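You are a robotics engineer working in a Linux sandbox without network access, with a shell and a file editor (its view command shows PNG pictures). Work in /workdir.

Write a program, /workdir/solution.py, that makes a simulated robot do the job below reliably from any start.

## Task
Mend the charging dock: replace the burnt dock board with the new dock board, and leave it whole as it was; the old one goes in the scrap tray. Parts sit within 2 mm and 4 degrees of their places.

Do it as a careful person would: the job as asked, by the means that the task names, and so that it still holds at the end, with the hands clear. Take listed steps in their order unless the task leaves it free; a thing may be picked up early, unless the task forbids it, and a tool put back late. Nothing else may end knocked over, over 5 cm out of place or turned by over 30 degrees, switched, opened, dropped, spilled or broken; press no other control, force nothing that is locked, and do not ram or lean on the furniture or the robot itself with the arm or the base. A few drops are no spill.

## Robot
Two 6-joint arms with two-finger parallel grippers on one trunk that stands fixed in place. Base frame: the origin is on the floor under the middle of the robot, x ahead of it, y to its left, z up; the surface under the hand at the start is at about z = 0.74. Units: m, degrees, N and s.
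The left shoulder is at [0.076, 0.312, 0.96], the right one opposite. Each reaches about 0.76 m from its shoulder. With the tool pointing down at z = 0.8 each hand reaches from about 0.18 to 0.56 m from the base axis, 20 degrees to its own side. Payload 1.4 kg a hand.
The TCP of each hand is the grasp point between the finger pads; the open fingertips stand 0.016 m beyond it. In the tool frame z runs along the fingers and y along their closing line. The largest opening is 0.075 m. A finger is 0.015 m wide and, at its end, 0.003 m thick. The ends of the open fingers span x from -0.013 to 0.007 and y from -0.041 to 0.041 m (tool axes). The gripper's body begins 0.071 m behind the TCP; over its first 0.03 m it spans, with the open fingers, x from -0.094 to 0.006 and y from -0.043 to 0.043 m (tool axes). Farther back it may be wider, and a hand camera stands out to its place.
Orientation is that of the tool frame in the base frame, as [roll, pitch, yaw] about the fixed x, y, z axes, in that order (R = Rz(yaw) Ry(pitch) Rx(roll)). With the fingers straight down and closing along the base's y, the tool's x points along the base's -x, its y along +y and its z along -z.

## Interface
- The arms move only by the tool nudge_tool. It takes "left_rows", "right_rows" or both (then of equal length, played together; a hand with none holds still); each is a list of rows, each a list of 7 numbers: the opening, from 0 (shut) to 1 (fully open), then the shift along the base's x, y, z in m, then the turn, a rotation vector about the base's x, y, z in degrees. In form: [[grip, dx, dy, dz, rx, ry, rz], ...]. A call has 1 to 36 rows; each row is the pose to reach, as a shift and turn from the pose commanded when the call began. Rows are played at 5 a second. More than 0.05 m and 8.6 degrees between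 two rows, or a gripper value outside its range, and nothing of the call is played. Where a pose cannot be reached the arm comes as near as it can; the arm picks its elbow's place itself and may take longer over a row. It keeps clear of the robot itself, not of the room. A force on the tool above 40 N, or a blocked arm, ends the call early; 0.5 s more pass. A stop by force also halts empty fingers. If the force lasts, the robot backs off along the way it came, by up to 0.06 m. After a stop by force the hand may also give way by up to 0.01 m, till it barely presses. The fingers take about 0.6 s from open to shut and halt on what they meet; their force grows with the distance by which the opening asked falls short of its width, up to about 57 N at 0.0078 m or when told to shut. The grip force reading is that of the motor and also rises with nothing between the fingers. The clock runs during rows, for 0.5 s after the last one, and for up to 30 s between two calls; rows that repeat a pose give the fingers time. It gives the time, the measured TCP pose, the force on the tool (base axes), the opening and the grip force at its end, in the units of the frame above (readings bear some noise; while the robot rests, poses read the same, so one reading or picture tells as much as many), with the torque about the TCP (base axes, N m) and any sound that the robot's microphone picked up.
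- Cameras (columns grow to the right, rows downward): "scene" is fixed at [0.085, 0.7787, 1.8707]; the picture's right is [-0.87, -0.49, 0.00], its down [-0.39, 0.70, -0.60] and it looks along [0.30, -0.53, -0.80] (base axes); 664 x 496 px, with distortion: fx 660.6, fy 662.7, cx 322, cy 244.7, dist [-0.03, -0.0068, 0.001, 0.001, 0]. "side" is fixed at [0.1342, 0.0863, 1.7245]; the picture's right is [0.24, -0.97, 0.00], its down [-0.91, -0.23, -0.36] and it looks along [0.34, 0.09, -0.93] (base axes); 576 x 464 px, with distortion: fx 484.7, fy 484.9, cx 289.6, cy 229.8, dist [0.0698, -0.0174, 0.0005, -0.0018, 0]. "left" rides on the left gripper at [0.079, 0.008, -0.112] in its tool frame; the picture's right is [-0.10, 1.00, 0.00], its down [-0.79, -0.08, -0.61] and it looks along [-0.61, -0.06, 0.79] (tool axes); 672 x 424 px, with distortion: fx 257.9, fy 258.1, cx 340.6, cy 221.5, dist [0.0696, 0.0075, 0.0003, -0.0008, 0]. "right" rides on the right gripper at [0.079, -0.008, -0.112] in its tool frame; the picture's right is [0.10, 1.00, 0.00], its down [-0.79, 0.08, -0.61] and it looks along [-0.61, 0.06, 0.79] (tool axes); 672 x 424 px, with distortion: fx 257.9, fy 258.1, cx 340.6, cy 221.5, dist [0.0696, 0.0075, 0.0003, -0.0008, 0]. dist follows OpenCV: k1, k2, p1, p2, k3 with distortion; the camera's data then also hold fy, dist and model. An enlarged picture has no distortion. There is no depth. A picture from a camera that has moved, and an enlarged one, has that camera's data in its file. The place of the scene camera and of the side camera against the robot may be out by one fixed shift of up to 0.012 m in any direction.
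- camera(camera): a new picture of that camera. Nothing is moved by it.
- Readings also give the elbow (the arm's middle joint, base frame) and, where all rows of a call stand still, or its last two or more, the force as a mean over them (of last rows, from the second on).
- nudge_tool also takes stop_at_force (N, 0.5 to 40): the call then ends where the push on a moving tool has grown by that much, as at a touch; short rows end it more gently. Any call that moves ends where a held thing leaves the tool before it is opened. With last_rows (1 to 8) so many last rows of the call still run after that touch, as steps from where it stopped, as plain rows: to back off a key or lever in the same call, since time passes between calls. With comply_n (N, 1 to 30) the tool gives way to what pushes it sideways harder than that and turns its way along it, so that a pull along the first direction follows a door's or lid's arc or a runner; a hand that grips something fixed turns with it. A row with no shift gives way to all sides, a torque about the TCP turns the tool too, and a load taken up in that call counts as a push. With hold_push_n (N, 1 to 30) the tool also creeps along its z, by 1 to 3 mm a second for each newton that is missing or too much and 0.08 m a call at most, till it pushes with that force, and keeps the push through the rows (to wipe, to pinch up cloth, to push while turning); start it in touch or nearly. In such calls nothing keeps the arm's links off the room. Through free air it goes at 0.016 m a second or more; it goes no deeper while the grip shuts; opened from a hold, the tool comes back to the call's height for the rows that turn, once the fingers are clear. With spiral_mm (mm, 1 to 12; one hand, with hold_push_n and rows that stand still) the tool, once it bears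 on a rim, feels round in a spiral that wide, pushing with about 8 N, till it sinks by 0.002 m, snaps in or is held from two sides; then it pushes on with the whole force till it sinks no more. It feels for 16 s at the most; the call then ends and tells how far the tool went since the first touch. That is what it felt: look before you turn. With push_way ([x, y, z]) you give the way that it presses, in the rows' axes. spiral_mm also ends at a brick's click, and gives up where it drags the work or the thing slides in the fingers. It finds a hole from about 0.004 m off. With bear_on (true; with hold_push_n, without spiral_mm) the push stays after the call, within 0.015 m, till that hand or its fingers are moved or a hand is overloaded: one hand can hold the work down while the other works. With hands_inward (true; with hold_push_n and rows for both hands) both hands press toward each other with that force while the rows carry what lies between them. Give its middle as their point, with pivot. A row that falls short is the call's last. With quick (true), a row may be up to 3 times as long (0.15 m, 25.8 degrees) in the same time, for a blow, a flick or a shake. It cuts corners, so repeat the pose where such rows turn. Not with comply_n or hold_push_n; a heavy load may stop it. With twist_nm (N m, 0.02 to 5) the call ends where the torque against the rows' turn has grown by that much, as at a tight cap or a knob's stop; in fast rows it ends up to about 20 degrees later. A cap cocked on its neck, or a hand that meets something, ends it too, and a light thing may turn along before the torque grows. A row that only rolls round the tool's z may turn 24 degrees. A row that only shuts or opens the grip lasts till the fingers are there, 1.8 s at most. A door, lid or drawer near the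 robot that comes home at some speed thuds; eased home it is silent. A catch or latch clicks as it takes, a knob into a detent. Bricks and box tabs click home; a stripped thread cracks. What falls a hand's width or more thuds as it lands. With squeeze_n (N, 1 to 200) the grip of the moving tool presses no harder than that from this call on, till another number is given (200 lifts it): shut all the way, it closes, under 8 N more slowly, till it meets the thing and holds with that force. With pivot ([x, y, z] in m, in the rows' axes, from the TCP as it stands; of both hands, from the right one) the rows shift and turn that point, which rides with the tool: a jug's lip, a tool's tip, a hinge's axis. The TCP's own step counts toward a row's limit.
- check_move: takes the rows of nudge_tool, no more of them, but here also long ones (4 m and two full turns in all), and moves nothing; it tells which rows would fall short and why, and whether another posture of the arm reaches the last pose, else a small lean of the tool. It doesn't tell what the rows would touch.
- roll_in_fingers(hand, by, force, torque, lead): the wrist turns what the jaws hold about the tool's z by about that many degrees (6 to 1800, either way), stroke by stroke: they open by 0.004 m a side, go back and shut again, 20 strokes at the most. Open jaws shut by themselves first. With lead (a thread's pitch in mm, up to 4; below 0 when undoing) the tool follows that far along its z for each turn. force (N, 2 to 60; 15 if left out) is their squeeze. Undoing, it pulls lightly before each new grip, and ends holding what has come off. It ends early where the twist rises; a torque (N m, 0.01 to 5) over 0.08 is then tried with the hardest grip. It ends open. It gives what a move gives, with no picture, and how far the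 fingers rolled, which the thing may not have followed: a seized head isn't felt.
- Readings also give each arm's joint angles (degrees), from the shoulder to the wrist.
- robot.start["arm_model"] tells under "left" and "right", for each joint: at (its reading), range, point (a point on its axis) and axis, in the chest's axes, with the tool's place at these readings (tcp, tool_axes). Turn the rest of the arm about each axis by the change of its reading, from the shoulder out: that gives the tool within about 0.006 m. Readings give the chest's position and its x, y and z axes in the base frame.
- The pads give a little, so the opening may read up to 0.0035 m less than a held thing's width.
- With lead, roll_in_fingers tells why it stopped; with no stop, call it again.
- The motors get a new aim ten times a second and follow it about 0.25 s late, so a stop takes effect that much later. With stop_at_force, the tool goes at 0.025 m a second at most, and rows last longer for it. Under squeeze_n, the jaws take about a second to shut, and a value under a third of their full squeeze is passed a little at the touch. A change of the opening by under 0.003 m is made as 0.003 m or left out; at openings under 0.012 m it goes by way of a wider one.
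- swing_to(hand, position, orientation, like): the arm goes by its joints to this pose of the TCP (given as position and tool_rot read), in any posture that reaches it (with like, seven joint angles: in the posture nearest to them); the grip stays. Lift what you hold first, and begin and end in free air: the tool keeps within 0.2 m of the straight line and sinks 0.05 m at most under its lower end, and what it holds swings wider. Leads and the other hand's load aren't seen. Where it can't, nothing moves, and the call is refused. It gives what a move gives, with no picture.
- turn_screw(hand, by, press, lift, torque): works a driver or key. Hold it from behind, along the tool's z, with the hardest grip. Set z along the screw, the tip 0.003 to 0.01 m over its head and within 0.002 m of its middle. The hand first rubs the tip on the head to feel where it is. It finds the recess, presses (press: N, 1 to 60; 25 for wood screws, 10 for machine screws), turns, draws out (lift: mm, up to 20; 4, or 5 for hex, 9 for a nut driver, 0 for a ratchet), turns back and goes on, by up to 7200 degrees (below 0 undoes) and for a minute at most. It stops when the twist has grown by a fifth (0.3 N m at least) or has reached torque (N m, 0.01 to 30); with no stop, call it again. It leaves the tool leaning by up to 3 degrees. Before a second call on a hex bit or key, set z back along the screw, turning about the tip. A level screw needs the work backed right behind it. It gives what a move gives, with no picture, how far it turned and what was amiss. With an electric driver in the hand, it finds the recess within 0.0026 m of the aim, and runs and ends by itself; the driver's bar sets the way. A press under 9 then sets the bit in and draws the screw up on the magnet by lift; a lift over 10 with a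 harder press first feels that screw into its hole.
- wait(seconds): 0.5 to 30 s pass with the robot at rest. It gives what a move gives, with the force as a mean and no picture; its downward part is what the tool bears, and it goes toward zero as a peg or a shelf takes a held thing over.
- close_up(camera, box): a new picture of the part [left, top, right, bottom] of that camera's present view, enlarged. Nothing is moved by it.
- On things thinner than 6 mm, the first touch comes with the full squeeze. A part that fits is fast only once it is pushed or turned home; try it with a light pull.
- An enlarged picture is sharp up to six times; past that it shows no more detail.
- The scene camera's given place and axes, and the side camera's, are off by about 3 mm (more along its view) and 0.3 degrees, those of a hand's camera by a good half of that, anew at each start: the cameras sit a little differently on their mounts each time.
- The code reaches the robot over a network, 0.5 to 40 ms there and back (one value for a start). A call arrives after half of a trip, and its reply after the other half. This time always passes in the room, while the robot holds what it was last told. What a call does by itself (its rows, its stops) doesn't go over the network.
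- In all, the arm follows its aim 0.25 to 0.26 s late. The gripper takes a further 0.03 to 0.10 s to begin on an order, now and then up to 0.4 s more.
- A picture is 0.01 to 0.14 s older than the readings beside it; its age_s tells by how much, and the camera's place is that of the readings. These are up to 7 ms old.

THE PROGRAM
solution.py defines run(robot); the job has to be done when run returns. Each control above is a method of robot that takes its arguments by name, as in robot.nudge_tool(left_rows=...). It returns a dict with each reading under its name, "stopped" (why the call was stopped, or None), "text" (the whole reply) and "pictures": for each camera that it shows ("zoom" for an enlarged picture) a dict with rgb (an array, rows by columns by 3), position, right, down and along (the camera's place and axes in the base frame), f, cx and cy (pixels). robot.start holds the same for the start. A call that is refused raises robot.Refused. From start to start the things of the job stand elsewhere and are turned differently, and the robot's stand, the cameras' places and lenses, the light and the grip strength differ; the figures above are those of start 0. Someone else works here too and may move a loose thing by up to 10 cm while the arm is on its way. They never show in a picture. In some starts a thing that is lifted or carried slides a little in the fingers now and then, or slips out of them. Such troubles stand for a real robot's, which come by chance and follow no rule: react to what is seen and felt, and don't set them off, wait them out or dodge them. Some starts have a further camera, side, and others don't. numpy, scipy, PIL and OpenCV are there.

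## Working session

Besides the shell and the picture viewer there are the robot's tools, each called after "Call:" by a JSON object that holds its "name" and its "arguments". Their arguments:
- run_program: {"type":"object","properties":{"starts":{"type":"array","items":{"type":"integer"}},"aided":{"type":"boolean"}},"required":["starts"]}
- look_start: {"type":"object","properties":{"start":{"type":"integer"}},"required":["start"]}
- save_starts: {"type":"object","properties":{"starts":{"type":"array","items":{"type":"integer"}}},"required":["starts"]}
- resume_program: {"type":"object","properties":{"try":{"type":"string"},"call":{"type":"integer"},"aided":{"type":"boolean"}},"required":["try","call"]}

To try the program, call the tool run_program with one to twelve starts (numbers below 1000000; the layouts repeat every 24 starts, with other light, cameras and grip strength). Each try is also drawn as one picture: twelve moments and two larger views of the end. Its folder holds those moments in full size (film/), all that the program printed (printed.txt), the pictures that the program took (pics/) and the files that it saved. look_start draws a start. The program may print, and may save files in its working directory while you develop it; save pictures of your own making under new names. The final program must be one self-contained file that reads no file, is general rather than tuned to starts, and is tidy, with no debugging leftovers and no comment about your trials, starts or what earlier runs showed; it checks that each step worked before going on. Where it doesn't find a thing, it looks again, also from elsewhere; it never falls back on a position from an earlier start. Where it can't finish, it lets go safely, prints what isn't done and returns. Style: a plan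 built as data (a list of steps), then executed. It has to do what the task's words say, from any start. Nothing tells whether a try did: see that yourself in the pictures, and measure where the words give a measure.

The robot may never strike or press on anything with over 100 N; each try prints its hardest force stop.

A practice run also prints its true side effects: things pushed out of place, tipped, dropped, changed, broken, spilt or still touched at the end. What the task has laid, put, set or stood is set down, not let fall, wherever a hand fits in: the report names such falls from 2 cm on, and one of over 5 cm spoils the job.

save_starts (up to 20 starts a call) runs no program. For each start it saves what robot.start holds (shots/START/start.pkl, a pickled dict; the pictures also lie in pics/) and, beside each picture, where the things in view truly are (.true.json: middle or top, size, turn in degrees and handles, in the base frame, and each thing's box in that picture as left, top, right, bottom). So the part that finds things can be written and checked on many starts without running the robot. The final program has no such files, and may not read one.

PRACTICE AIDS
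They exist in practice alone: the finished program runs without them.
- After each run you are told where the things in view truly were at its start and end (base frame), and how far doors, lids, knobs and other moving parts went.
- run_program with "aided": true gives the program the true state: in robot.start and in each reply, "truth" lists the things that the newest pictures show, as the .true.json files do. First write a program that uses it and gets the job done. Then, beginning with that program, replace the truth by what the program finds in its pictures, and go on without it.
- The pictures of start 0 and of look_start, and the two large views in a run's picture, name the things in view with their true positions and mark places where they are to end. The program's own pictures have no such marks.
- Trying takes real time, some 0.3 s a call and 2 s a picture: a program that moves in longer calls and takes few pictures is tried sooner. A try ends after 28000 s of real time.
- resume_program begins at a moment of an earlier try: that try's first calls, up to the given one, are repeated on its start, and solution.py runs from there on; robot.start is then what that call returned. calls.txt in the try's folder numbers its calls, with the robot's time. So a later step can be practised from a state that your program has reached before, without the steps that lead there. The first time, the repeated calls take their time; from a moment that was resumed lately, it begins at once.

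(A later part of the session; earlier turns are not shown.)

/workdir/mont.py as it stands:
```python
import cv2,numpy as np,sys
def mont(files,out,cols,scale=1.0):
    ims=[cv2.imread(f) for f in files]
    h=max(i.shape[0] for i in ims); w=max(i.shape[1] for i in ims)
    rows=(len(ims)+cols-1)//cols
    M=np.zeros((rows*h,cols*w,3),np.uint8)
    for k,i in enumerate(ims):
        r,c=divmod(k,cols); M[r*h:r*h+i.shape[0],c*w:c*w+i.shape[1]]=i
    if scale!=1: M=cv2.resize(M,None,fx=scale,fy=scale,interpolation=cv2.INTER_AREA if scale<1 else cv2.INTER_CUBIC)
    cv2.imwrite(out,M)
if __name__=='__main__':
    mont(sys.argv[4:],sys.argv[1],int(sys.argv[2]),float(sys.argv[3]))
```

Call:
{"name": "run_program", "arguments": {"starts": [11], "aided": true}}

```text
start 11: the program ran to its end; ended at 54 s after 51 calls; force stops 0; side effects: dock cover is still touched; picture: runs/009_start11/film.png
truly, at the start (base frame, m): dock base middle [0.431, 0.141, 0.75], turned -69.0 degrees; new dock board middle [0.564, 0.145, 0.754], turned 123.0 degrees; dock cover middle [0.431, 0.141, 0.781], turned -69.0 degrees; burnt dock board middle [0.431, 0.141, 0.759], turned -69.0 degrees; dock scrap top [0.525, -0.22, 0.744], turned -93.0 degrees; rubber stamp middle [0.325, 0.05, 0.779], turned -86.0 degrees; board rest middle [0.505, 0.27, 0.747], turned -86.0 degrees; scrap tray middle [0.525, -0.22, 0.754], turned -93.0 degrees
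truly, at the end (base frame, m): dock base middle [0.434, 0.145, 0.751], turned -69.0 degrees; new dock board middle [0.564, 0.145, 0.754], turned 123.0 degrees; steel weight middle [0.433, 0.145, 0.756], turned -69.0 degrees; dock cover middle [0.433, 0.145, 0.782], turned -69.0 degrees; burnt dock board middle [0.433, 0.145, 0.759], turned -69.0 degrees; dock scrap top [0.525, -0.22, 0.744], turned -93.0 degrees; rubber stamp middle [0.325, 0.05, 0.779], turned -86.0 degrees; board rest middle [0.505, 0.27, 0.747], turned -86.0 degrees; scrap tray middle [0.525, -0.22, 0.754], turned -93.0 degrees; leaflet middle [0.785, -0.076, 0.873], turned -89.0 degrees
 0.5 0.4] w 0.0 dq [-0.3  0.1  0.4 -2.1 -2.6 -0.1]
    left (0, 0, 3) F [1.4, -0.4, -3.8] p [441.2 148.3 800. ] rot [ 0.   0.  -0.1] w 0.0551 dq [ 0.1 -0.2  0.3  1.9 -0.1 -0.2]
push None []
    right (0, 0, -9) F [-1.0, -1.7, 9.0] p [425.  135.  773.5] rot [0.3 0.5 0.2] w 0.0 dq [ 0.  -0.5 -0.1 -1.  -1.2 -0.4]
    left (0, 0, 6) F [3.1, -0.6, -5.9] p [441.4 148.8 800.6] rot [-0.1 -0.   0. ] w 0.0551 dq [ 0.1  0.2  0.7  3.7 -0.5 -0.5]
push None []
    right (0, 0, -12) F [-1.1, -2.2, 12.4] p [424.4 135.2 773.4] rot [0.1 0.5 0.1] w 0.0 dq [ 0.2 -0.2 -0.5 -0.8 -1.7 -0.4]
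    left (0, 0, 9) F [0.3, 0.9, -8.6] p [441.3 149.  800.6] rot [0. 0. 0.] w 0.0551 dq [ 0.3  0.2  0.2  0.5 -0.7  0.2]
push None []
    right (0, 0, -15) F [0.4, 0.0, 15.2] p [424.4 134.5 772.3] rot [ 0.4  0.  -0.1] w 0.0 dq [ 0.1  0.   0.7  0.1 -0.6  0. ]
    left (0, 0, 12) F [1.3, -0.5, -12.5] p [441.5 149.5 800.8] rot [0. 0. 0.] w 0.0551 dq [-0.1  0.2  0.4  3.2  0.  -0.3]
push None []
    right (0, 0, -18) F [-1.5, -2.2, 18.3] p [424.7 133.8 771.7] rot [ 0.4 -0.1 -0.1] w 0.0 dq [-0.  -0.3  0.3 -1.9 -1.2 -0.7]
    left (0, 0, 15) F [-0.4, 1.6, -15.5] p [441.7 149.4 801.1] rot [-0.1 -0.1  0. ] w 0.0551 dq [ 0.4 -0.2  0.   0.2 -1.4  0.5]
push None []
    right (0, 0, -21) F [-2.2, -3.5, 21.4] p [425.1 132.8 770.8] rot [ 0.5 -0.2 -0.2] w 0.0 dq [ 0.1 -0.3 -0.1 -2.9 -1.7 -0.9]
    left (0, 0, 18) F [1.6, 0.7, -16.4] p [441.9 149.7 801.8] rot [-0.1 -0.3  0. ] w 0.0551 dq [ 0.3  0.4  1.   1.7 -1.   0.1]
push None []
    right (0, 0, -24) F [-1.5, -3.5, 25.1] p [424.5 131.9 768.9] rot [ 0.3 -0.  -0.3] w 0.0 dq [ 0.5  0.2 -0.1 -1.7 -2.4 -0.9]
    left (0, 0, 21) F [-0.7, 0.8, -21.3] p [442.2 150.3 801.9] rot [-0.1 -0.3  0.1] w 0.0551 dq [ 0.  -0.2  0.4  0.2 -0.9  0.3]
push None []
    right (0, 0, -27) F [-0.3, -1.7, 26.2] p [423.4 130.5 763.7] rot [ 0.2  0.1 -0.3] w 0.0 dq [ 0.4  0.1 -0.2 -1.  -0.8 -0.6]
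    left (0, 0, 24) F [-0.9, 1.1, -22.7] p [442.4 150.4 802.3] rot [-0.1 -0.3  0.1] w 0.0551 dq [ 0.2  0.2  0.5 -0.5 -0.7  0.4]
push stopped in row 5 (right hand): the arm was blocked; the commanded pose is now the measured one ['stops so far: 1', 'stopped in row 5 (right hand): the arm was blocked; the commanded pose is now the measured one']
    right (0, 0, -30) F [0.1, -0.2, -0.2] p [430.7 133.2 777.6] rot [ 2.5 -3.7 -1.8] w 0.0 dq [ -0.  -11.8  -6.  -17.1  23.   -5.8]
    left (0, 0, 27) F [0.3, 1.6, 2.5] p [443.9 151.1 800.5] rot [ 0.2 -0.6  0.1] w 0.0551 dq [ 0.4  8.   4.3 -9.7  4.3  0.6]
```

```bash
cd /workdir; d=$(ls -d runs/* | tail -1); grep -v '^   \|^push' $d/printed.txt | tail -17| cut -c1-260; grep '^   \|^push' $d/printed.txt | head -12;  python3 mont.py v/m.png 3 0.8 $(ls $d/pics/*.png | grep -v 000_ | tail -n +6 | tail -9)
```

```text
go right 1 err [0.9 1.7 2. ] [ 0.3 -0.7  0. ] F [-0.3, -1.3, -0.1] 0.0 40.8 None []
fix q 0.43 pe [-5.2 17.1  4.1] Re [ 0.2  3.8 -0.8]
go right 2 err [-0.8  3.2 -0.3] [0.2 0.5 0. ] F [-0.6, -0.5, 1.4] 0.0 40.8 None []
go right 1 err [-1.1 -1.8 -5.1] [-0.6  0.1  0.2] F [0.5, 2.4, -0.4] 0.0 41.1 None []
fix q 0.34 pe [-5.7  7.2  7.5] Re [5.2 8.3 2.3]
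go right 3 err [ 2.3 -1.8  4.4] [ 0.  -0.3 -0. ] F [-1.2, -2.2, 0.9] 0.0 40.6 None []
go right 1 err [-0.4  0.6  0.8] [ 0.1 -0.3  0. ] F [0.0, -0.4, 0.1] 0.0 40.5 None []
go left 3 err [ 0.3 -1.  -3.8] [ 0.1  0.3 -0.5] F [1.9, -0.6, 0.0] 0.0751 0.1 None []
go left 6 err [ 1.  -0.8  4.5] [-0.2 -0.4  0.1] F [-1.3, 0.3, 0.7] 0.0751 0.0 None []
go left 1 err [-1.   0.1 -1.6] [0.1 0.4 0. ] F [1.3, 0.1, -0.2] 0.0751 0.1 None []
go left 1 err [-0.7  0.5 -2. ] [0.1 0.4 0.1] F [-0.2, -0.2, 0.5] 0.0751 0.0 None []
grip 0.0551 52.5 [0.4, -1.5, 0.0] None
fix q 0.36 pe [-9.6  9.4  9.5] Re [-0.8 11.5 -0.4]
go right 2 err [-1.1  0.7 -3.5] [-0.2 -0.4 -0.2] F [1.1, 2.8, -0.5] 0.0 39.7 None []
go right 1 err [-0.9 -2.  -2.3] [-0.1  0.2  0.1] F [-1.0, -1.8, 0.7] 0.0 40.9 None []
go right 2 err [0.9 1.9 8.1] [ 0.5 -0.1 -0.1] F [0.4, -0.8, 0.7] 0.0 40.5 None []
grip 0.0 41.2 [-0.4, 0.1, 0.0] None
push None []
    right (0, 0, -3) F [-0.2, 0.3, 3.5] p [426.8 133.9 775.3] rot [-0.1  0.9  0.6] w 0.0 dq [-0.1  0.4  0.5  0.3 -0.9  0.2]
    left (0, 0, 0) F [2.0, 0.5, -0.8] p [441.7 148.9 799.6] rot [ 0.  -0.1 -0. ] w 0.0551 dq [ 0.4 -0.3  0.4  1.4 -1.8 -0.2]
push None []
    right (0, 0, -6) F [-2.7, -2.3, 7.9] p [425.5 134.7 773.5] rot [0.5 0.5 0.4] w 0.0 dq [-0.3  0.1  0.4 -2.1 -2.6 -0.1]
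    left (0, 0, 3) F [1.4, -0.4, -3.8] p [441.2 148.3 800. ] rot [ 0.   0.  -0.1] w 0.0551 dq [ 0.1 -0.2  0.3  1.9 -0.1 -0.2]
push None []
    right (0, 0, -9) F [-1.0, -1.7, 9.0] p [425.  135.  773.5] rot [0.3 0.5 0.2] w 0.0 dq [ 0.  -0.5 -0.1 -1.  -1.2 -0.4]
    left (0, 0, 6) F [3.1, -0.6, -5.9] p [441.4 148.8 800.6] rot [-0.1 -0.   0. ] w 0.0551 dq [ 0.1  0.2  0.7  3.7 -0.5 -0.5]
push None []
    right (0, 0, -12) F [-1.1, -2.2, 12.4] p [424.4 135.2 773.4] rot [0.1 0.5 0.1] w 0.0 dq [ 0.2 -0.2 -0.5 -0.8 -1.7 -0.4]
    left (0, 0, 9) F [0.3, 0.9, -8.6] p [441.3 149.  800.6] rot [0. 0. 0.] w 0.0551 dq [ 0.3  0.2  0.2  0.5 -0.7  0.2]
```

View /workdir/v/m.png

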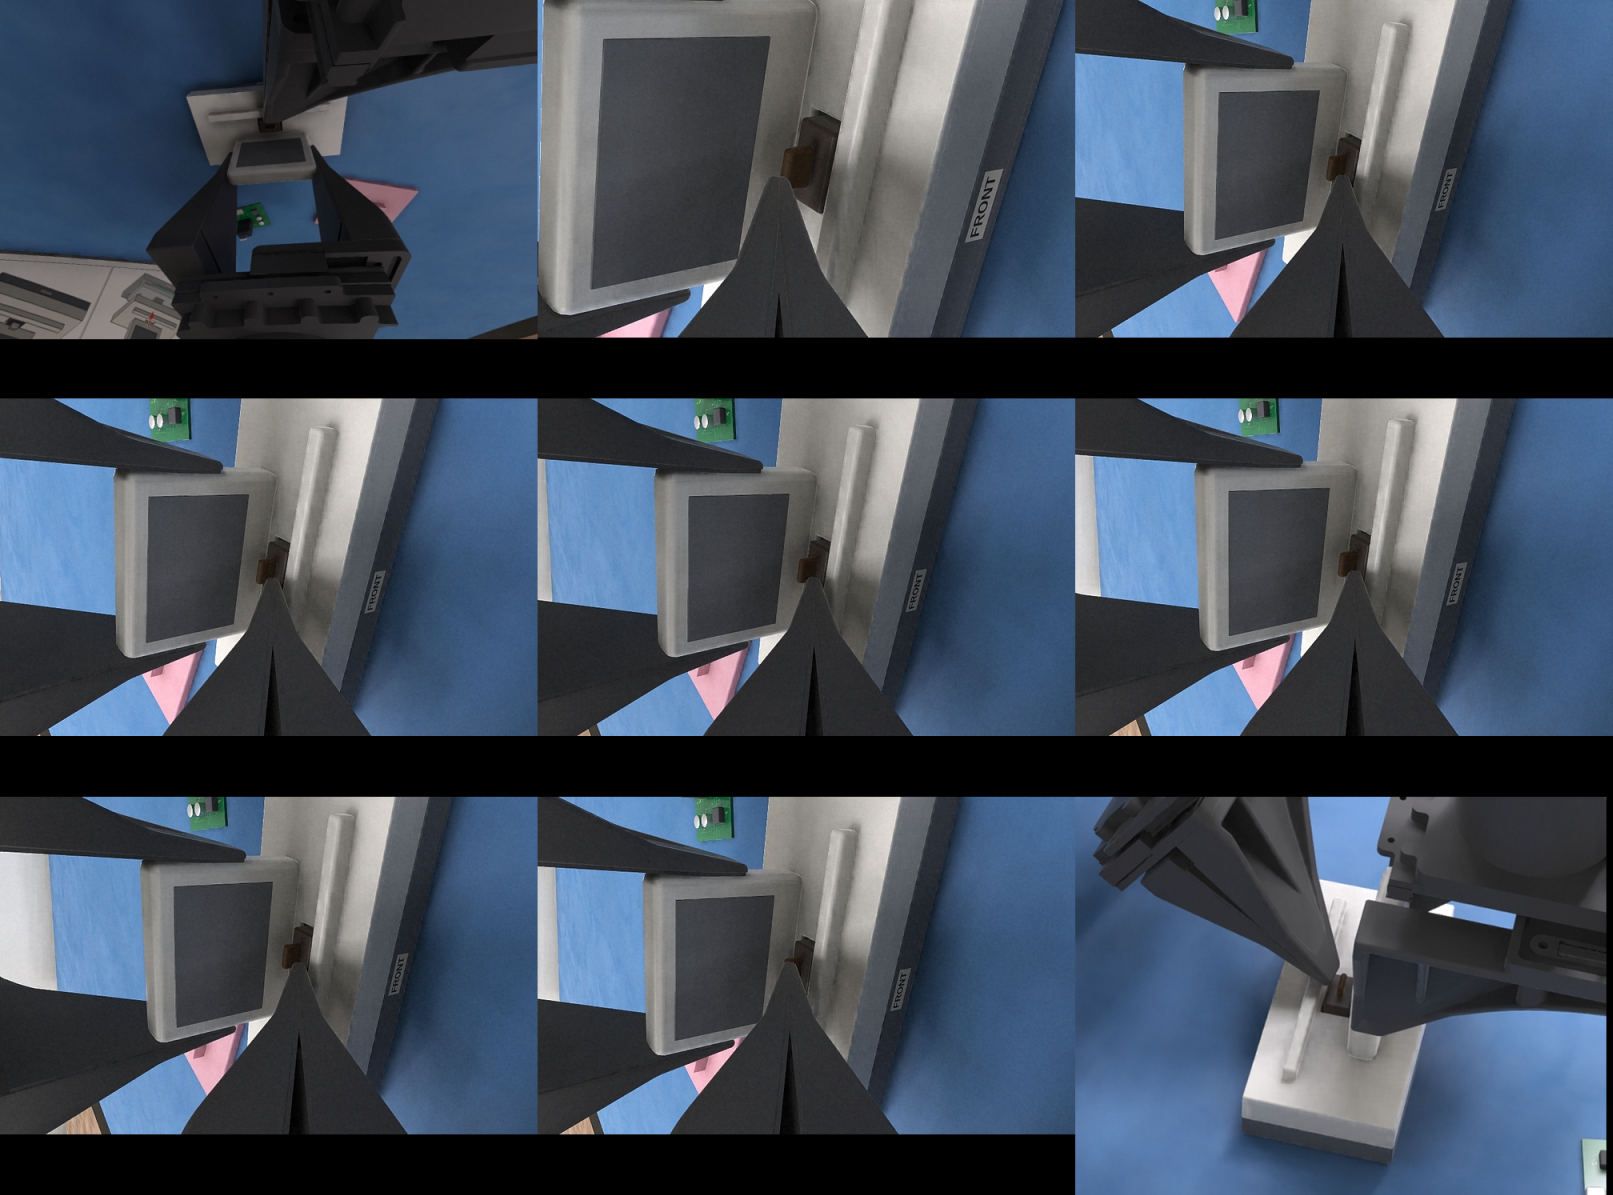

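```bash
cd /workdir && ls && cat kin.py shape0.py
```

```text
arm.py
crop.py
dev.py
exp1.py
exp2.py
exp3.py
exp4.py
exp5.py
exp_lib.py
exp_lib2.py
hand0.py
kin.py
models0.py
mont.py
pics
runs
shape0.py
shots
solution.py
start0
t1.py
t2.py
t3.py
t4.py
tab.py
twohand.pkl
v
import math
import numpy as np
import cv2
from scipy.spatial.transform import Rotation as Rot

def pose(R=None, p=(0, 0, 0)):
    T = np.eye(4)
    if R is not None:
        T[:3, :3] = R
    T[:3, 3] = p
    return T

def inv(T):
    return pose(T[:3, :3].T, -T[:3, :3].T @ T[:3, 3])

def rot(axis, deg):
    return Rot.from_euler(axis, deg, degrees=True).as_matrix()

def rotvec(R):
    return Rot.from_matrix(R).as_rotvec(degrees=True)

def from_rotvec(v):
    return Rot.from_rotvec(v, degrees=True).as_matrix()

def flat(x, y, z, yaw):
    return pose(rot('z', yaw), (x, y, z))

def read_pose(r, hand):
    return pose(Rot.from_euler('xyz', r[hand + '_tool_rot'], degrees=True).as_matrix(), r[hand + '_position'])

DOWN = np.diag([-1.0, 1.0, -1.0])

MM = 0.001

def unit(v):
    return v / np.maximum(np.linalg.norm(v, axis=-1, keepdims=True), 1e-12)

def apply(T, P):
    return P @ T[:3, :3].T + T[:3, 3]

def twist(x):
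    return pose(Rot.from_rotvec(x[3:6]).as_matrix(), x[:3])

def untwist(T):
    return np.concatenate([T[:3, 3], Rot.from_matrix(T[:3, :3]).as_rotvec()])


class Shape:
    """A part as convex solids (which hide things) and points on its edges; given in mm."""
    SPACING = 1.5

    def __init__(self):
        self.solids, self.rows = [], []

    def edge(self, a, b, n1, n2, radius=0.0, weight=1.0, crease=1.0, side=0):
        a, b = np.array(a, float), np.array(b, float)
        length = np.linalg.norm(b - a)
        t = (b - a) / length
        keep = min(radius + 0.7, 0.3 * length)
        n = max(1, round((length - 2 * keep) / self.SPACING))
        for s in keep + (np.arange(n) + 0.5) / n * (length - 2 * keep):
            self.rows.append([*(a + s * t) * MM, *t, *n1, *n2, radius * MM, weight, crease, side])

    def solid(self, lo, hi):
        self.solids.append((np.vstack([np.eye(3), -np.eye(3)]), np.concatenate([hi, np.negative(lo)]) * MM))

    def box(self, x, y, z, radius=0.0, weight=1.0, crease=1.0, foot=0.0, solid=True):
        lim = np.array([x, y, z], float)
        if solid:
            self.solid(lim[:, 0] + 0.3 * radius, lim[:, 1] - 0.3 * radius)
        for i, j, k in ((0, 1, 2), (1, 0, 2), (2, 0, 1)):
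            for sj in (0, 1):
                for sk in (0, 1):
                    a, b = np.zeros(3), np.zeros(3)
                    a[i], b[i] = lim[i]
                    a[j] = b[j] = lim[j, sj]
                    a[k] = b[k] = lim[k, sk]
                    w = weight * (foot if k == 2 and sk == 0 else 1.0)
                    if w:
                        self.edge(a, b, np.eye(3)[j] * (2 * sj - 1), np.eye(3)[k] * (2 * sk - 1),
                                  0.0 if k == 2 and sk == 0 else radius, w, crease)

    def outline(self, corners, normal, weight=1.0):
        for a, b in zip(corners, corners[1:] + corners[:1]):
            self.edge(a, b, normal, normal, weight=weight)

    def ring(self, x, y, z, r, weight=1.0):
        n = max(8, round(2 * math.pi * r / self.SPACING))
        for a in np.arange(n) * 2 * math.pi / n:
            c, s = math.cos(a), math.sin(a)
            self.rows.append([(x + r * c) * MM, (y + r * s) * MM, z * MM, -s, c, 0, 0, 0, 1, 0, 0, 1, 0, weight, 1, 0])

    def post(self, x, y, r, z0, z1, weight=1.0):
        for side in (-1, 1):
            self.edge((x, y, z0), (x, y, z1), (0, 0, 0), (0, 0, 0), r, weight, side=side)

    def done(self):
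        self.rows = np.array(self.rows)
        return self

    def edges_from(self, eye):
        """Edge points, their directions and weights as they show from `eye` (in the part's frame)."""
        P, t, A, B = (self.rows[:, i:i + 3] for i in (0, 3, 6, 9))
        radius, weight, crease, side = self.rows[:, 12:].T
        v = unit(eye - P)
        a, b = (A * v).sum(1), (B * v).sum(1)
        across = unit(np.cross(t, v))
        out = np.where(side != 0, side, np.sign((across * (A + B)).sum(1)))[:, None] * across
        both = (a > 0) & (b > 0)
        P = P + radius[:, None] * (np.where(both[:, None], unit(A + B), out) - A - B)
        weight = weight * np.where(both & (np.abs(A - B).sum(1) > 0), crease, 1.0)
        facing = (np.maximum(a, b) > 0.08) | (side != 0)
        keep = facing & (weight > 0) & (np.abs((t * v).sum(1)) < 0.96)
        lifted = P + 0.35 * MM * np.where(both[:, None], unit(A + B), out)
        keep[keep] = ~blocked(self.solids, lifted[keep], eye)
        return P[keep], t[keep], weight[keep], np.flatnonzero(keep)


def blocked(solids, P, eye, margin=0.0):
    """Which of the lines from the points P to the eye pass through one of the solids."""
    hit = np.zeros(len(P), bool)
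    for normals, offsets in solids:
        gap = offsets + margin - P @ normals.T
        rate = (eye - P) @ normals.T
        with np.errstate(divide='ignore', invalid='ignore'):
            s = gap / rate
        enter = np.where(rate < 0, s, 0).max(1)
        leave = np.where(rate > 0, s, 1).min(1)
        hit |= np.maximum(enter, 0) < np.minimum(leave, 1)
    return hit


class Picture:
    def __init__(self, data):
        self.rgb = data['rgb']
        self.h, self.w = self.rgb.shape[:2]
        self.f = np.array([data['f'], data.get('fy', data['f'])], float)
        self.c = np.array([data['cx'], data['cy']], float)
        self.dist = np.array(data.get('dist', np.zeros(5)), float)
        u, _, vt = np.linalg.svd(np.stack([data['right'], data['down'], data['along']], 1))
        self.given = pose(u @ vt, data['position'])
        self.log = cv2.GaussianBlur(np.log(self.rgb.astype(np.float32) + 15), (0, 0), 0.7)

    def project(self, P):
        x = P[..., :2] / np.maximum(P[..., 2:], 1e-3)
        if self.dist.any():
            k1, k2, p1, p2, k3 = self.dist
            a, b = x[..., 0], x[..., 1]
            r2 = a * a + b * b
            q = np.minimum(r2, 3.0)
            g = 1 + q * (k1 + q * (k2 + q * k3))
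            x = np.stack([a * g + 2 * p1 * a * b + p2 * (r2 + 2 * a * a), b * g + p1 * (r2 + 2 * b * b) + 2 * p2 * a * b], -1)
        return x * self.f + self.c

    def inside(self, uv, border=2):
        return ((uv >= border) & (uv <= (self.w - 1 - border, self.h - 1 - border))).all(-1)

    def sample(self, image, uv):
        m = uv.reshape(len(uv), -1, 2).astype(np.float32)
        out = cv2.remap(image, m, None, cv2.INTER_LINEAR, borderMode=cv2.BORDER_REPLICATE)
        return out.reshape(uv.shape[:-1] + image.shape[2:])


def edge_terms(pic, shape, T, hidden=None):
    """Pixels, normals, Jacobian (pixels along the normal by the part's twist) and weights of the visible edges."""
    P, t, w, index = shape.edges_from(inv(T)[:3, 3])
    Q = apply(T, P)
    uv = pic.project(Q)
    keep = pic.inside(uv, 4) & (Q[:, 2] > 0.02)
    if hidden is not None:
        keep[keep] = ~hidden(Q[keep])
    P, t, w, Q, uv, index = P[keep], t[keep], w[keep], Q[keep], uv[keep], index[keep]
    G = np.stack([(pic.project(Q + 1e-5 * T[:3, i]) - uv) / 1e-5 for i in range(3)], 2)
    along = np.einsum('nij,nj->ni', G, t)
    w = w * np.clip(np.linalg.norm(along, axis=1) * Q[:, 2] / pic.f[0], 0, 1)
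    along = unit(along)
    normal = along[:, ::-1] * (1, -1)
    g = np.einsum('ni,nij->nj', normal, G)
    return uv, normal, np.hstack([g, np.cross(P, g)]), w, index


def find_edges(pic, uv, normal, sigma):
    """For each point the offset along its normal of the likeliest step in colour, and that step's strength."""
    reach = int(np.clip(2.5 * sigma.max(), 3, 40)) + 2
    s = np.arange(-reach, reach + 0.1, 0.5)
    along = normal[:, ::-1] * (1, -1)
    grid = uv[:, None, None] + s[:, None, None] * normal[:, None, None] + np.arange(-2, 3)[:, None] * along[:, None, None]
    profile = pic.sample(pic.log, grid).mean(2)
    step = np.linalg.norm(profile[:, 3:] - profile[:, :-3], axis=2) / 1.5
    s = s[1:-2] + 0.25
    left, mid, right = step[:, :-2], step[:, 1:-1], step[:, 2:]
    s = s[1:-1]
    strength = np.where((mid >= left) & (mid > right), mid ** 2 / (mid ** 2 + 0.05 ** 2), 0)
    best = (strength * (0.7 + np.minimum(mid, 0.3)) * np.exp(-0.5 * (s / sigma[:, None]) ** 2)).argmax(1)
    i = np.arange(len(uv))
    l, m, r = left[i, best], mid[i, best], right[i, best]
    return s[best] + 0.25 * (l - r) / np.minimum(l - 2 * m + r, -1e-6), strength[i, best]


def refine(pic, shape, T, T0, info0, hidden=None, sigmas=(2.0, 1.4, 1.0, 0.7, 0.5, 0.35, 0.3, 0.3)):
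    """Fit the part's pose in the camera to the edges, near the prior (T0, info0); sigmas are in mm."""
    scale = pic.f[0] / T[2, 3] * MM
    for sigma in sigmas:
        uv, normal, J, w, _ = edge_terms(pic, shape, T, hidden)
        if len(uv) < 8:
            return T, np.zeros((6, 6)), 0.0, 0.0
        spread = max(sigma * scale, 0.8)
        offset, strength = find_edges(pic, uv, normal, np.full(len(uv), spread))
        noise = (0.1 * scale) ** 2 + 0.25 ** 2
        away, x = untwist(inv(T0) @ T), np.zeros(6)
        for _ in range(3):
            agree = strength / (1 + ((offset - J @ x) / (0.7 * spread)) ** 2) ** 2
            W = w * agree / (noise * 12)
            H = J.T @ (W[:, None] * J)
            x = np.linalg.solve(H + info0, J.T @ (W * offset) - info0 @ away)
        T = T @ twist(x)
    return T, H, float((w * agree).sum() / w.sum()), float(w.sum())
```

```bash
cd /workdir && cat arm.py hand0.py models0.py exp_lib.py exp_lib2.py exp5.py
```

```text
class Arm:
    """Kinematics of one arm; joint angles in radians, without the unused third joint."""

    def __init__(self, start, hand):
        model = start['arm_model'][hand]
        chest = pose(np.array(start['chest axes'], float).T, start['chest position'])
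        used = [0, 1, 3, 4, 5, 6]
        self.at = np.radians(np.array(model['at'])[used])
        self.limits = np.radians(np.array(model['range'])[used])
        self.axes = unit(np.array(model['axis'])[used] @ chest[:3, :3].T)
        self.points = apply(chest, np.array(model['point'])[used])
        self.home = chest @ pose(Rot.from_matrix(np.array(model['tool_axes']).T).as_matrix(), model['tcp'])
        self.shoulder = self.points[0]
        side = self.axes[1]
        out = np.cross(side, (0, 0, 1))
        a, b = self.axes[4], self.axes[5]
        s = np.linalg.lstsq(np.stack([a, -b], 1), self.points[5] - self.points[4], rcond=None)[0]
        wrist = self.points[5] + s[1] * b
        self.wrist_in_tool = apply(inv(self.home), wrist)
        plane = [complex((p - self.shoulder) @ out, p[2]) for p in (*self.points[1:4], wrist)]
        self.root, self.links = plane[0], np.diff(plane)
        self.heading = math.atan2(out[1], out[0])
        self.frame = np.stack([side, a, np.cross(side, a)], 1)

    def frames(self, q):
        """The motion of each link from the model's posture."""
        T, out = np.eye(4), []
        for axis, point, turn in zip(self.axes, self.points, q - self.at):
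            R = cv2.Rodrigues(axis * turn)[0]
            T = T @ pose(R, point - R @ point)
            out.append(T)
        return out

    def forward(self, q):
        return self.frames(q)[-1] @ self.home

    def joints(self, q):
        """Axes and points of the joints, and the tool's pose."""
        frames = self.frames(q)
        return (np.array([T[:3, :3] @ a for T, a in zip(frames, self.axes)]),
                np.array([apply(T, p) for T, p in zip(frames, self.points)]), frames[-1] @ self.home)

    def jacobian(self, q):
        axes, points, T = self.joints(q)
        return np.vstack([np.cross(axes, T[:3, 3] - points).T, axes.T])

    def solve(self, T):
        """Joint angles (elbow up) for a pose of the tool and their least distance to a limit, in degrees."""
        w = apply(T, self.wrist_in_tool) - self.shoulder
        swing = math.atan2(w[1], w[0]) - self.heading
        R = cv2.Rodrigues(np.array([0, 0, -swing]))[0] @ T[:3, :3] @ self.home[:3, :3].T
        x, y, z = self.frame.T @ R @ self.axes[5]
        x0, _, z0 = self.frame.T @ self.axes[5]
        sign = math.copysign(1, z0)
        bend = sign * (math.asin(np.clip(x, -1, 1)) - math.asin(x0))
        pitch = math.atan2(-y * sign, z * sign)
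        rest = (cv2.Rodrigues(self.axes[1] * pitch)[0] @ cv2.Rodrigues(self.axes[4] * bend)[0]).T @ R
        roll = float(cv2.Rodrigues(rest)[0].ravel() @ self.axes[5])
        span = complex(math.hypot(w[0], w[1]), w[2] + self.shoulder[2]) - self.root - self.links[2] * np.exp(-1j * pitch)
        l1, l2 = abs(self.links[0]), abs(self.links[1])
        c = (abs(span) ** 2 - l1 ** 2 - l2 ** 2) / (2 * l1 * l2)
        fold = math.acos(np.clip(c, -1, 1))
        upper = np.angle(span) + math.atan2(l2 * math.sin(fold), l1 + l2 * math.cos(fold))
        a1, a2 = np.angle(self.links[0]) - upper, np.angle(self.links[1]) - upper + fold
        q = self.at + (swing * self.axes[0, 2], a1, a2 - a1, pitch - a2, bend, roll)
        middle = self.limits.mean(1)
        q = middle + (q - middle + math.pi) % (2 * math.pi) - math.pi
        room = np.degrees(np.minimum(q - self.limits[:, 0], self.limits[:, 1] - q)).min()
        return q, min(room, math.degrees(fold) - 12 if abs(c) < 1 else -12 - 100 * (abs(c) - 1))
from scipy.spatial import ConvexHull, cKDTree
def hand_pieces(opening, hand):
    """Corner points of the convex pieces of a gripper, in the tool frame."""
    profiles = [[(7, 16, 3), (-4, 16, 3), (-26, -7, 7), (7, -7, 7)],
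                [(7, -7, 7), (-26, -7, 7), (-52, -29, 15), (-52, -62, 24), (7, -62, 27), (7, -50, 27)],
                [(-52, -29, 15), (-92, -44, 22), (-92, -62, 22), (-52, -62, 24)]]
    pieces = [[(x, s * (opening / MM / 2 + y), z) for x, z, thick in profile for y in (0, thick)]
              for profile in profiles for s in (-1, 1)]
    side = 8 if hand == 'left' else -8
    for x, y, z in (((-94, 8), (-43, 43), (-80, -62)), ((-94, -73), (-15, 15), (-102, -80)),
                    ((-15, 75), (side - 5, side + 5), (-122, -112)), ((72, 99), (side - 11, side + 11), (-133, -105))):
        pieces.append([(a, b, c) for a in x for b in y for c in z])
    pieces.append([(-44 + 30 * math.cos(a), 30 * math.sin(a), z) for a in np.arange(10) * math.pi / 5 for z in (-190, -80)])
    return [np.array(p, float) * MM for p in pieces]

def surface(corners, spacing):
    out = []
    for tri in corners[ConvexHull(corners).simplices]:
        n = int(max(np.linalg.norm(tri - np.roll(tri, 1, 0), axis=1)) / spacing) + 1
        out += [(i * tri[0] + j * tri[1] + (n - i - j) * tri[2]) / n for i in range(n + 1) for j in range(n + 1 - i)]
    out = np.array(out)
    return out[np.unique(np.round(out / spacing * 1.5), axis=0, return_index=True)[1]]
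def cover_shape(h=12, r0=0.6, bx=27, by0=4, by1=14, bz=62, br=2.0, px=22, pz0=22, pz1=56, py=3.7, lx=44, ly0=-16.5, ly1=-12, lz=18, wx=8.7, wy0=-9.6, wy1=1.6):
    s = Shape()
    s.box((-56, 56), (-29, 29), (0, h), radius=r0, foot=1)
    s.box((-bx, bx), (by0, by1), (h, bz), radius=br, crease=0, weight=0.5)
    s.box((-lx, lx), (ly0, ly1), (h, lz), radius=1.2, crease=0, weight=0.15)
    s.outline([(-px, py, pz0), (px, py, pz0), (px, py, pz1), (-px, py, pz1)], (0, -1, 0))
    s.outline([(-wx, wy0, h), (wx, wy0, h), (wx, wy1, h), (-wx, wy1, h)], (0, 0, 1), 0.5)
    return s.done()
import time, pickle
np.set_printoptions(precision=1, suppress=True, linewidth=200)
class X:
    def __init__(s, robot):
        s.robot = robot; s.r = robot.start; s.Re = {h: np.eye(3) for h in ('left', 'right')}; s.pe = {h: np.zeros(3) for h in s.Re}; s.grip = {h: s.r[h+'_grip_width']/0.075 for h in s.Re}
        s.log = []
    def true(s, h):
        c = read_pose(s.r, h); return pose(s.Re[h] @ c[:3, :3], c[:3, 3] + s.pe[h])
    def go(s, h, T, grip=None, step=0.03, again=0, **kw):
        if grip is not None: s.grip[h] = grip
        for i in range(1 + again):
            cur = read_pose(s.r, h); Tr = pose(s.Re[h].T @ T[:3, :3], T[:3, 3] - s.pe[h])
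            d = Tr[:3, 3] - cur[:3, 3]; w = rotvec(Tr[:3, :3] @ cur[:3, :3].T)
            n = int(max(1, math.ceil(np.linalg.norm(d) / step), math.ceil(np.linalg.norm(w) / 7)))
            rows = [[min(1,s.grip[h]), *(d * k / n), *(w * k / n)] for k in range(1, n + 1)]
            s.r = r = s.robot.nudge_tool(**{h + '_rows': [[float(x) for x in q] for q in rows]}, **kw)
            now = read_pose(r, h)
            print('go', h, n, 'err', (now[:3, 3] - Tr[:3, 3]) * 1000, rotvec(now[:3, :3] @ Tr[:3, :3].T), 'F', r[h + '_wrist_force'], r[h+'_grip_width'], r[h+'_grasp_force'], r['stopped'], [l for l in r['text'].split('\n') if not l.startswith(('left_', 'right_', 'chest', 'clock','left joints','right joints'))])
    def setgrip(s, h, g, **kw):
        s.grip[h] = g
        s.r = r = s.robot.nudge_tool(**{h + '_rows': [[g, 0, 0, 0, 0, 0, 0]] * 2}, **kw)
        print('grip', r[h+'_grip_width'], r[h+'_grasp_force'], r[h + '_wrist_force'], r['stopped'])
    def pic(s, cam, box=None):
        r = s.robot.close_up(camera=cam, box=[float(b) for b in box]) if box is not None else s.robot.camera(camera=cam)
        p = list(r['pictures'].values())[0]
        s.log.append(dict(cam=cam, pic=p, r={k: v for k, v in s.r.items() if k not in ('pictures', 'text')}, truth=r.get('truth')))
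        return Picture(p)
    def zoom(s, cam, P, size):
        if cam in ('left', 'right'):
            base = Picture(s.robot.start['pictures'][cam])
            C = s.true(cam) @ s.mount(cam)
        else:
            base = Picture(s.robot.start['pictures'][cam]); C = base.given
        q = apply(inv(C), np.array(P, float)); u = base.project(q); r = size / 2 * base.f[0] / q[2]
        return s.pic(cam, [max(0,u[0] - r), max(0,u[1] - r * .63), min(base.w,u[0] + r), min(base.h,u[1] + r * .63)])
    def mount(s, h):
        return inv(read_pose(s.robot.start, h)) @ Picture(s.robot.start['pictures'][h]).given
    def fix(s, h, shape, D, n=40, pic=None):
        pic = pic or s.pic(h)
        rng = np.random.default_rng(0); best = None
        tool = s.true(h); M = inv(read_pose(s.r, h)) @ pic.given
        T0 = inv(tool @ M) @ D
        for i in range(n):
            T = inv(tool @ twist(rng.normal(size=6) * [.005, .005, .003, .05, .05, .05] * (i > 0)) @ M) @ D
            out = refine(pic, shape, T, T0, np.diag(1 / np.array([.02] * 3 + [.1] * 3) ** 2), sigmas=(6, 4, 3, 2, 1.4, 1, .7, .5, .4, .3))
            if best is None or out[2] > best[2]: best = out
        t = D @ inv(best[0]) @ inv(M); c = read_pose(s.r, h)
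        s.Re[h] = t[:3, :3] @ c[:3, :3].T; s.pe[h] = t[:3, 3] - c[:3, 3]
        print('fix q', round(best[2], 2), 'pe', s.pe[h] * 1000, 'Re', rotvec(s.Re[h]))
    def save(s):
        pickle.dump(s.log, open('log.pkl', 'wb'))
def tr(robot):
    return {t['name']: t for t in robot.start['truth']}
Kq=np.array([80,80,80,10,10,10.])
class Y(X):
    def __init__(s, robot):
        X.__init__(s, robot); s.arm={h:Arm(robot.start,h) for h in s.Re}; s.sync()
    def q(s,h): return s.arm[h].solve(read_pose(s.r,h))[0]
    def est(s,h):
        q=s.q(h); return q-s.arm[h].jacobian(q).T@np.r_[s.r[h+'_wrist_force'],s.r[h+'_ft_torque']]/Kq
    def sync(s):
        s.qc={h:s.est(h) for h in s.Re}
    def push(s, want, n=3, hold=2, **kw):
        rows={}
        for h,(R,p,f) in want.items():
            a=s.arm[h]; cur=read_pose(s.r,h); q=a.solve(pose(R,cur[:3,3] if p is None else p))[0]
            new=q+a.jacobian(q)[:3].T@np.array(f,float)/Kq; T0=a.forward(s.qc[h]); out=[]
            for k in list(range(1,n+1))+[n]*hold:
                T=a.forward(s.qc[h]+(new-s.qc[h])*k/n)
                out.append([float(v) for v in (s.grip[h],*(T[:3,3]-T0[:3,3]),*rotvec(T[:3,:3]@T0[:3,:3].T))])
            rows[h+'_rows']=out; s.qc[h]=new
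        s.r=r=s.robot.nudge_tool(**rows,**kw)
        print('push',r['stopped'],[l for l in r['text'].split('\n') if not l.startswith(('left', 'right', 'chest', 'clock')) or 'short' in l])
        for h,(R,p,f) in want.items():
            c=read_pose(r,h); print('   ',h,f,'F',r[h+'_wrist_force'],'p',c[:3,3]*1000,'rot',rotvec(c[:3,:3]@R.T),'w',r[h+'_grip_width'],'dq',np.degrees(s.est(h)-s.qc[h]))
def run(robot):
    x = Y(robot); d = tr(robot)['dock cover']; h = 'left'; k='right'
    D = flat(*d['centre'][:2], 0.74, d['yaw']); C = D @ flat(0, 0, .010, 0)
    G = rot('z', 90) @ DOWN; sh = cover_shape(bx=28)
    R=rot('z',-105+180)@rot('y',-40)@rot('z',105)@DOWN
    tips=np.array([(a,b,16) for a in (-3,6) for b in (-2.5,2.5)])*MM
    c=tips@R.T; c=c[c[:,2]<c[:,2].min()+.0015].mean(0); H=lambda *o: D@pose(R,np.array([0,-.004,.033])-c+o)
    x.go(k, pose(DOWN,(.25,-.3,1.0)), 0)
    x.go(h, D @ pose(G, (0, 0.01, 0.13)), 1, again=1)
    x.fix(h, sh, C)
    x.go(h, D @ pose(G, (0, 0.011, 0.095)), 1, again=1)
    x.fix(h, sh, C, 5, x.zoom(h, C[:3, 3] + (0, 0, .02), .17))
    x.go(h, D @ pose(G, (0, 0.011, 0.062)), 1, again=2, step=.01)
    x.go(h, D @ pose(G, (0, 0.08, 0.19)), 1)
    x.go(k, H(.05,-.05,.10), 0)
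    x.go(k, H(0,-.03,.04), 0, again=1)
    x.fix(k, sh, C)
    x.go(k, H(0,-.015,.02), 0, again=1)
    x.fix(k, sh, C, 5, x.zoom(k, C[:3, 3] + (0, 0, .02), .17))
    x.go(k, H(0,-.003,.004), 0, again=1,step=.01)
    x.go(h, D @ pose(G, (0, 0.011, 0.12)), 1)
    x.go(h, D @ pose(G, (0, 0.011, 0.062)), 1, again=2, step=.01)
    x.setgrip(h, 0)
    x.fix(k, sh, C, 5, x.zoom(k, C[:3, 3] + (0, 0, .02), .17))
    x.go(k, H(0,0,.003), 0, step=.01, again=1)
    x.pic('scene'); x.pic('side'); x.pic(h)
    x.go(k, H(0,0,-.004), 0, step=.003)
    x.zoom(k, C[:3, 3] + (0, 0, .02), .1)
    x.setgrip(k,0); x.sync()
    Rk,Rh=read_pose(x.r,k)[:3,:3],read_pose(x.r,h)[:3,:3]; z0=x.r['left_position'][2]
    for F in range(0,30,3):
        x.push({k:(Rk,None,(0,0,-F-3)),h:(Rh,None,(0,0,F))})
        if F%6==0: x.zoom(k, C[:3, 3] + (0, 0, .02), .17)
        if x.r['left_position'][2]-z0>.005+F*.0003 or x.r['stopped']: break
    x.zoom(k, C[:3, 3] + (0, 0, .02), .17); x.zoom('scene', C[:3, 3] + (0, 0, .02), .2)
    x.save()
```

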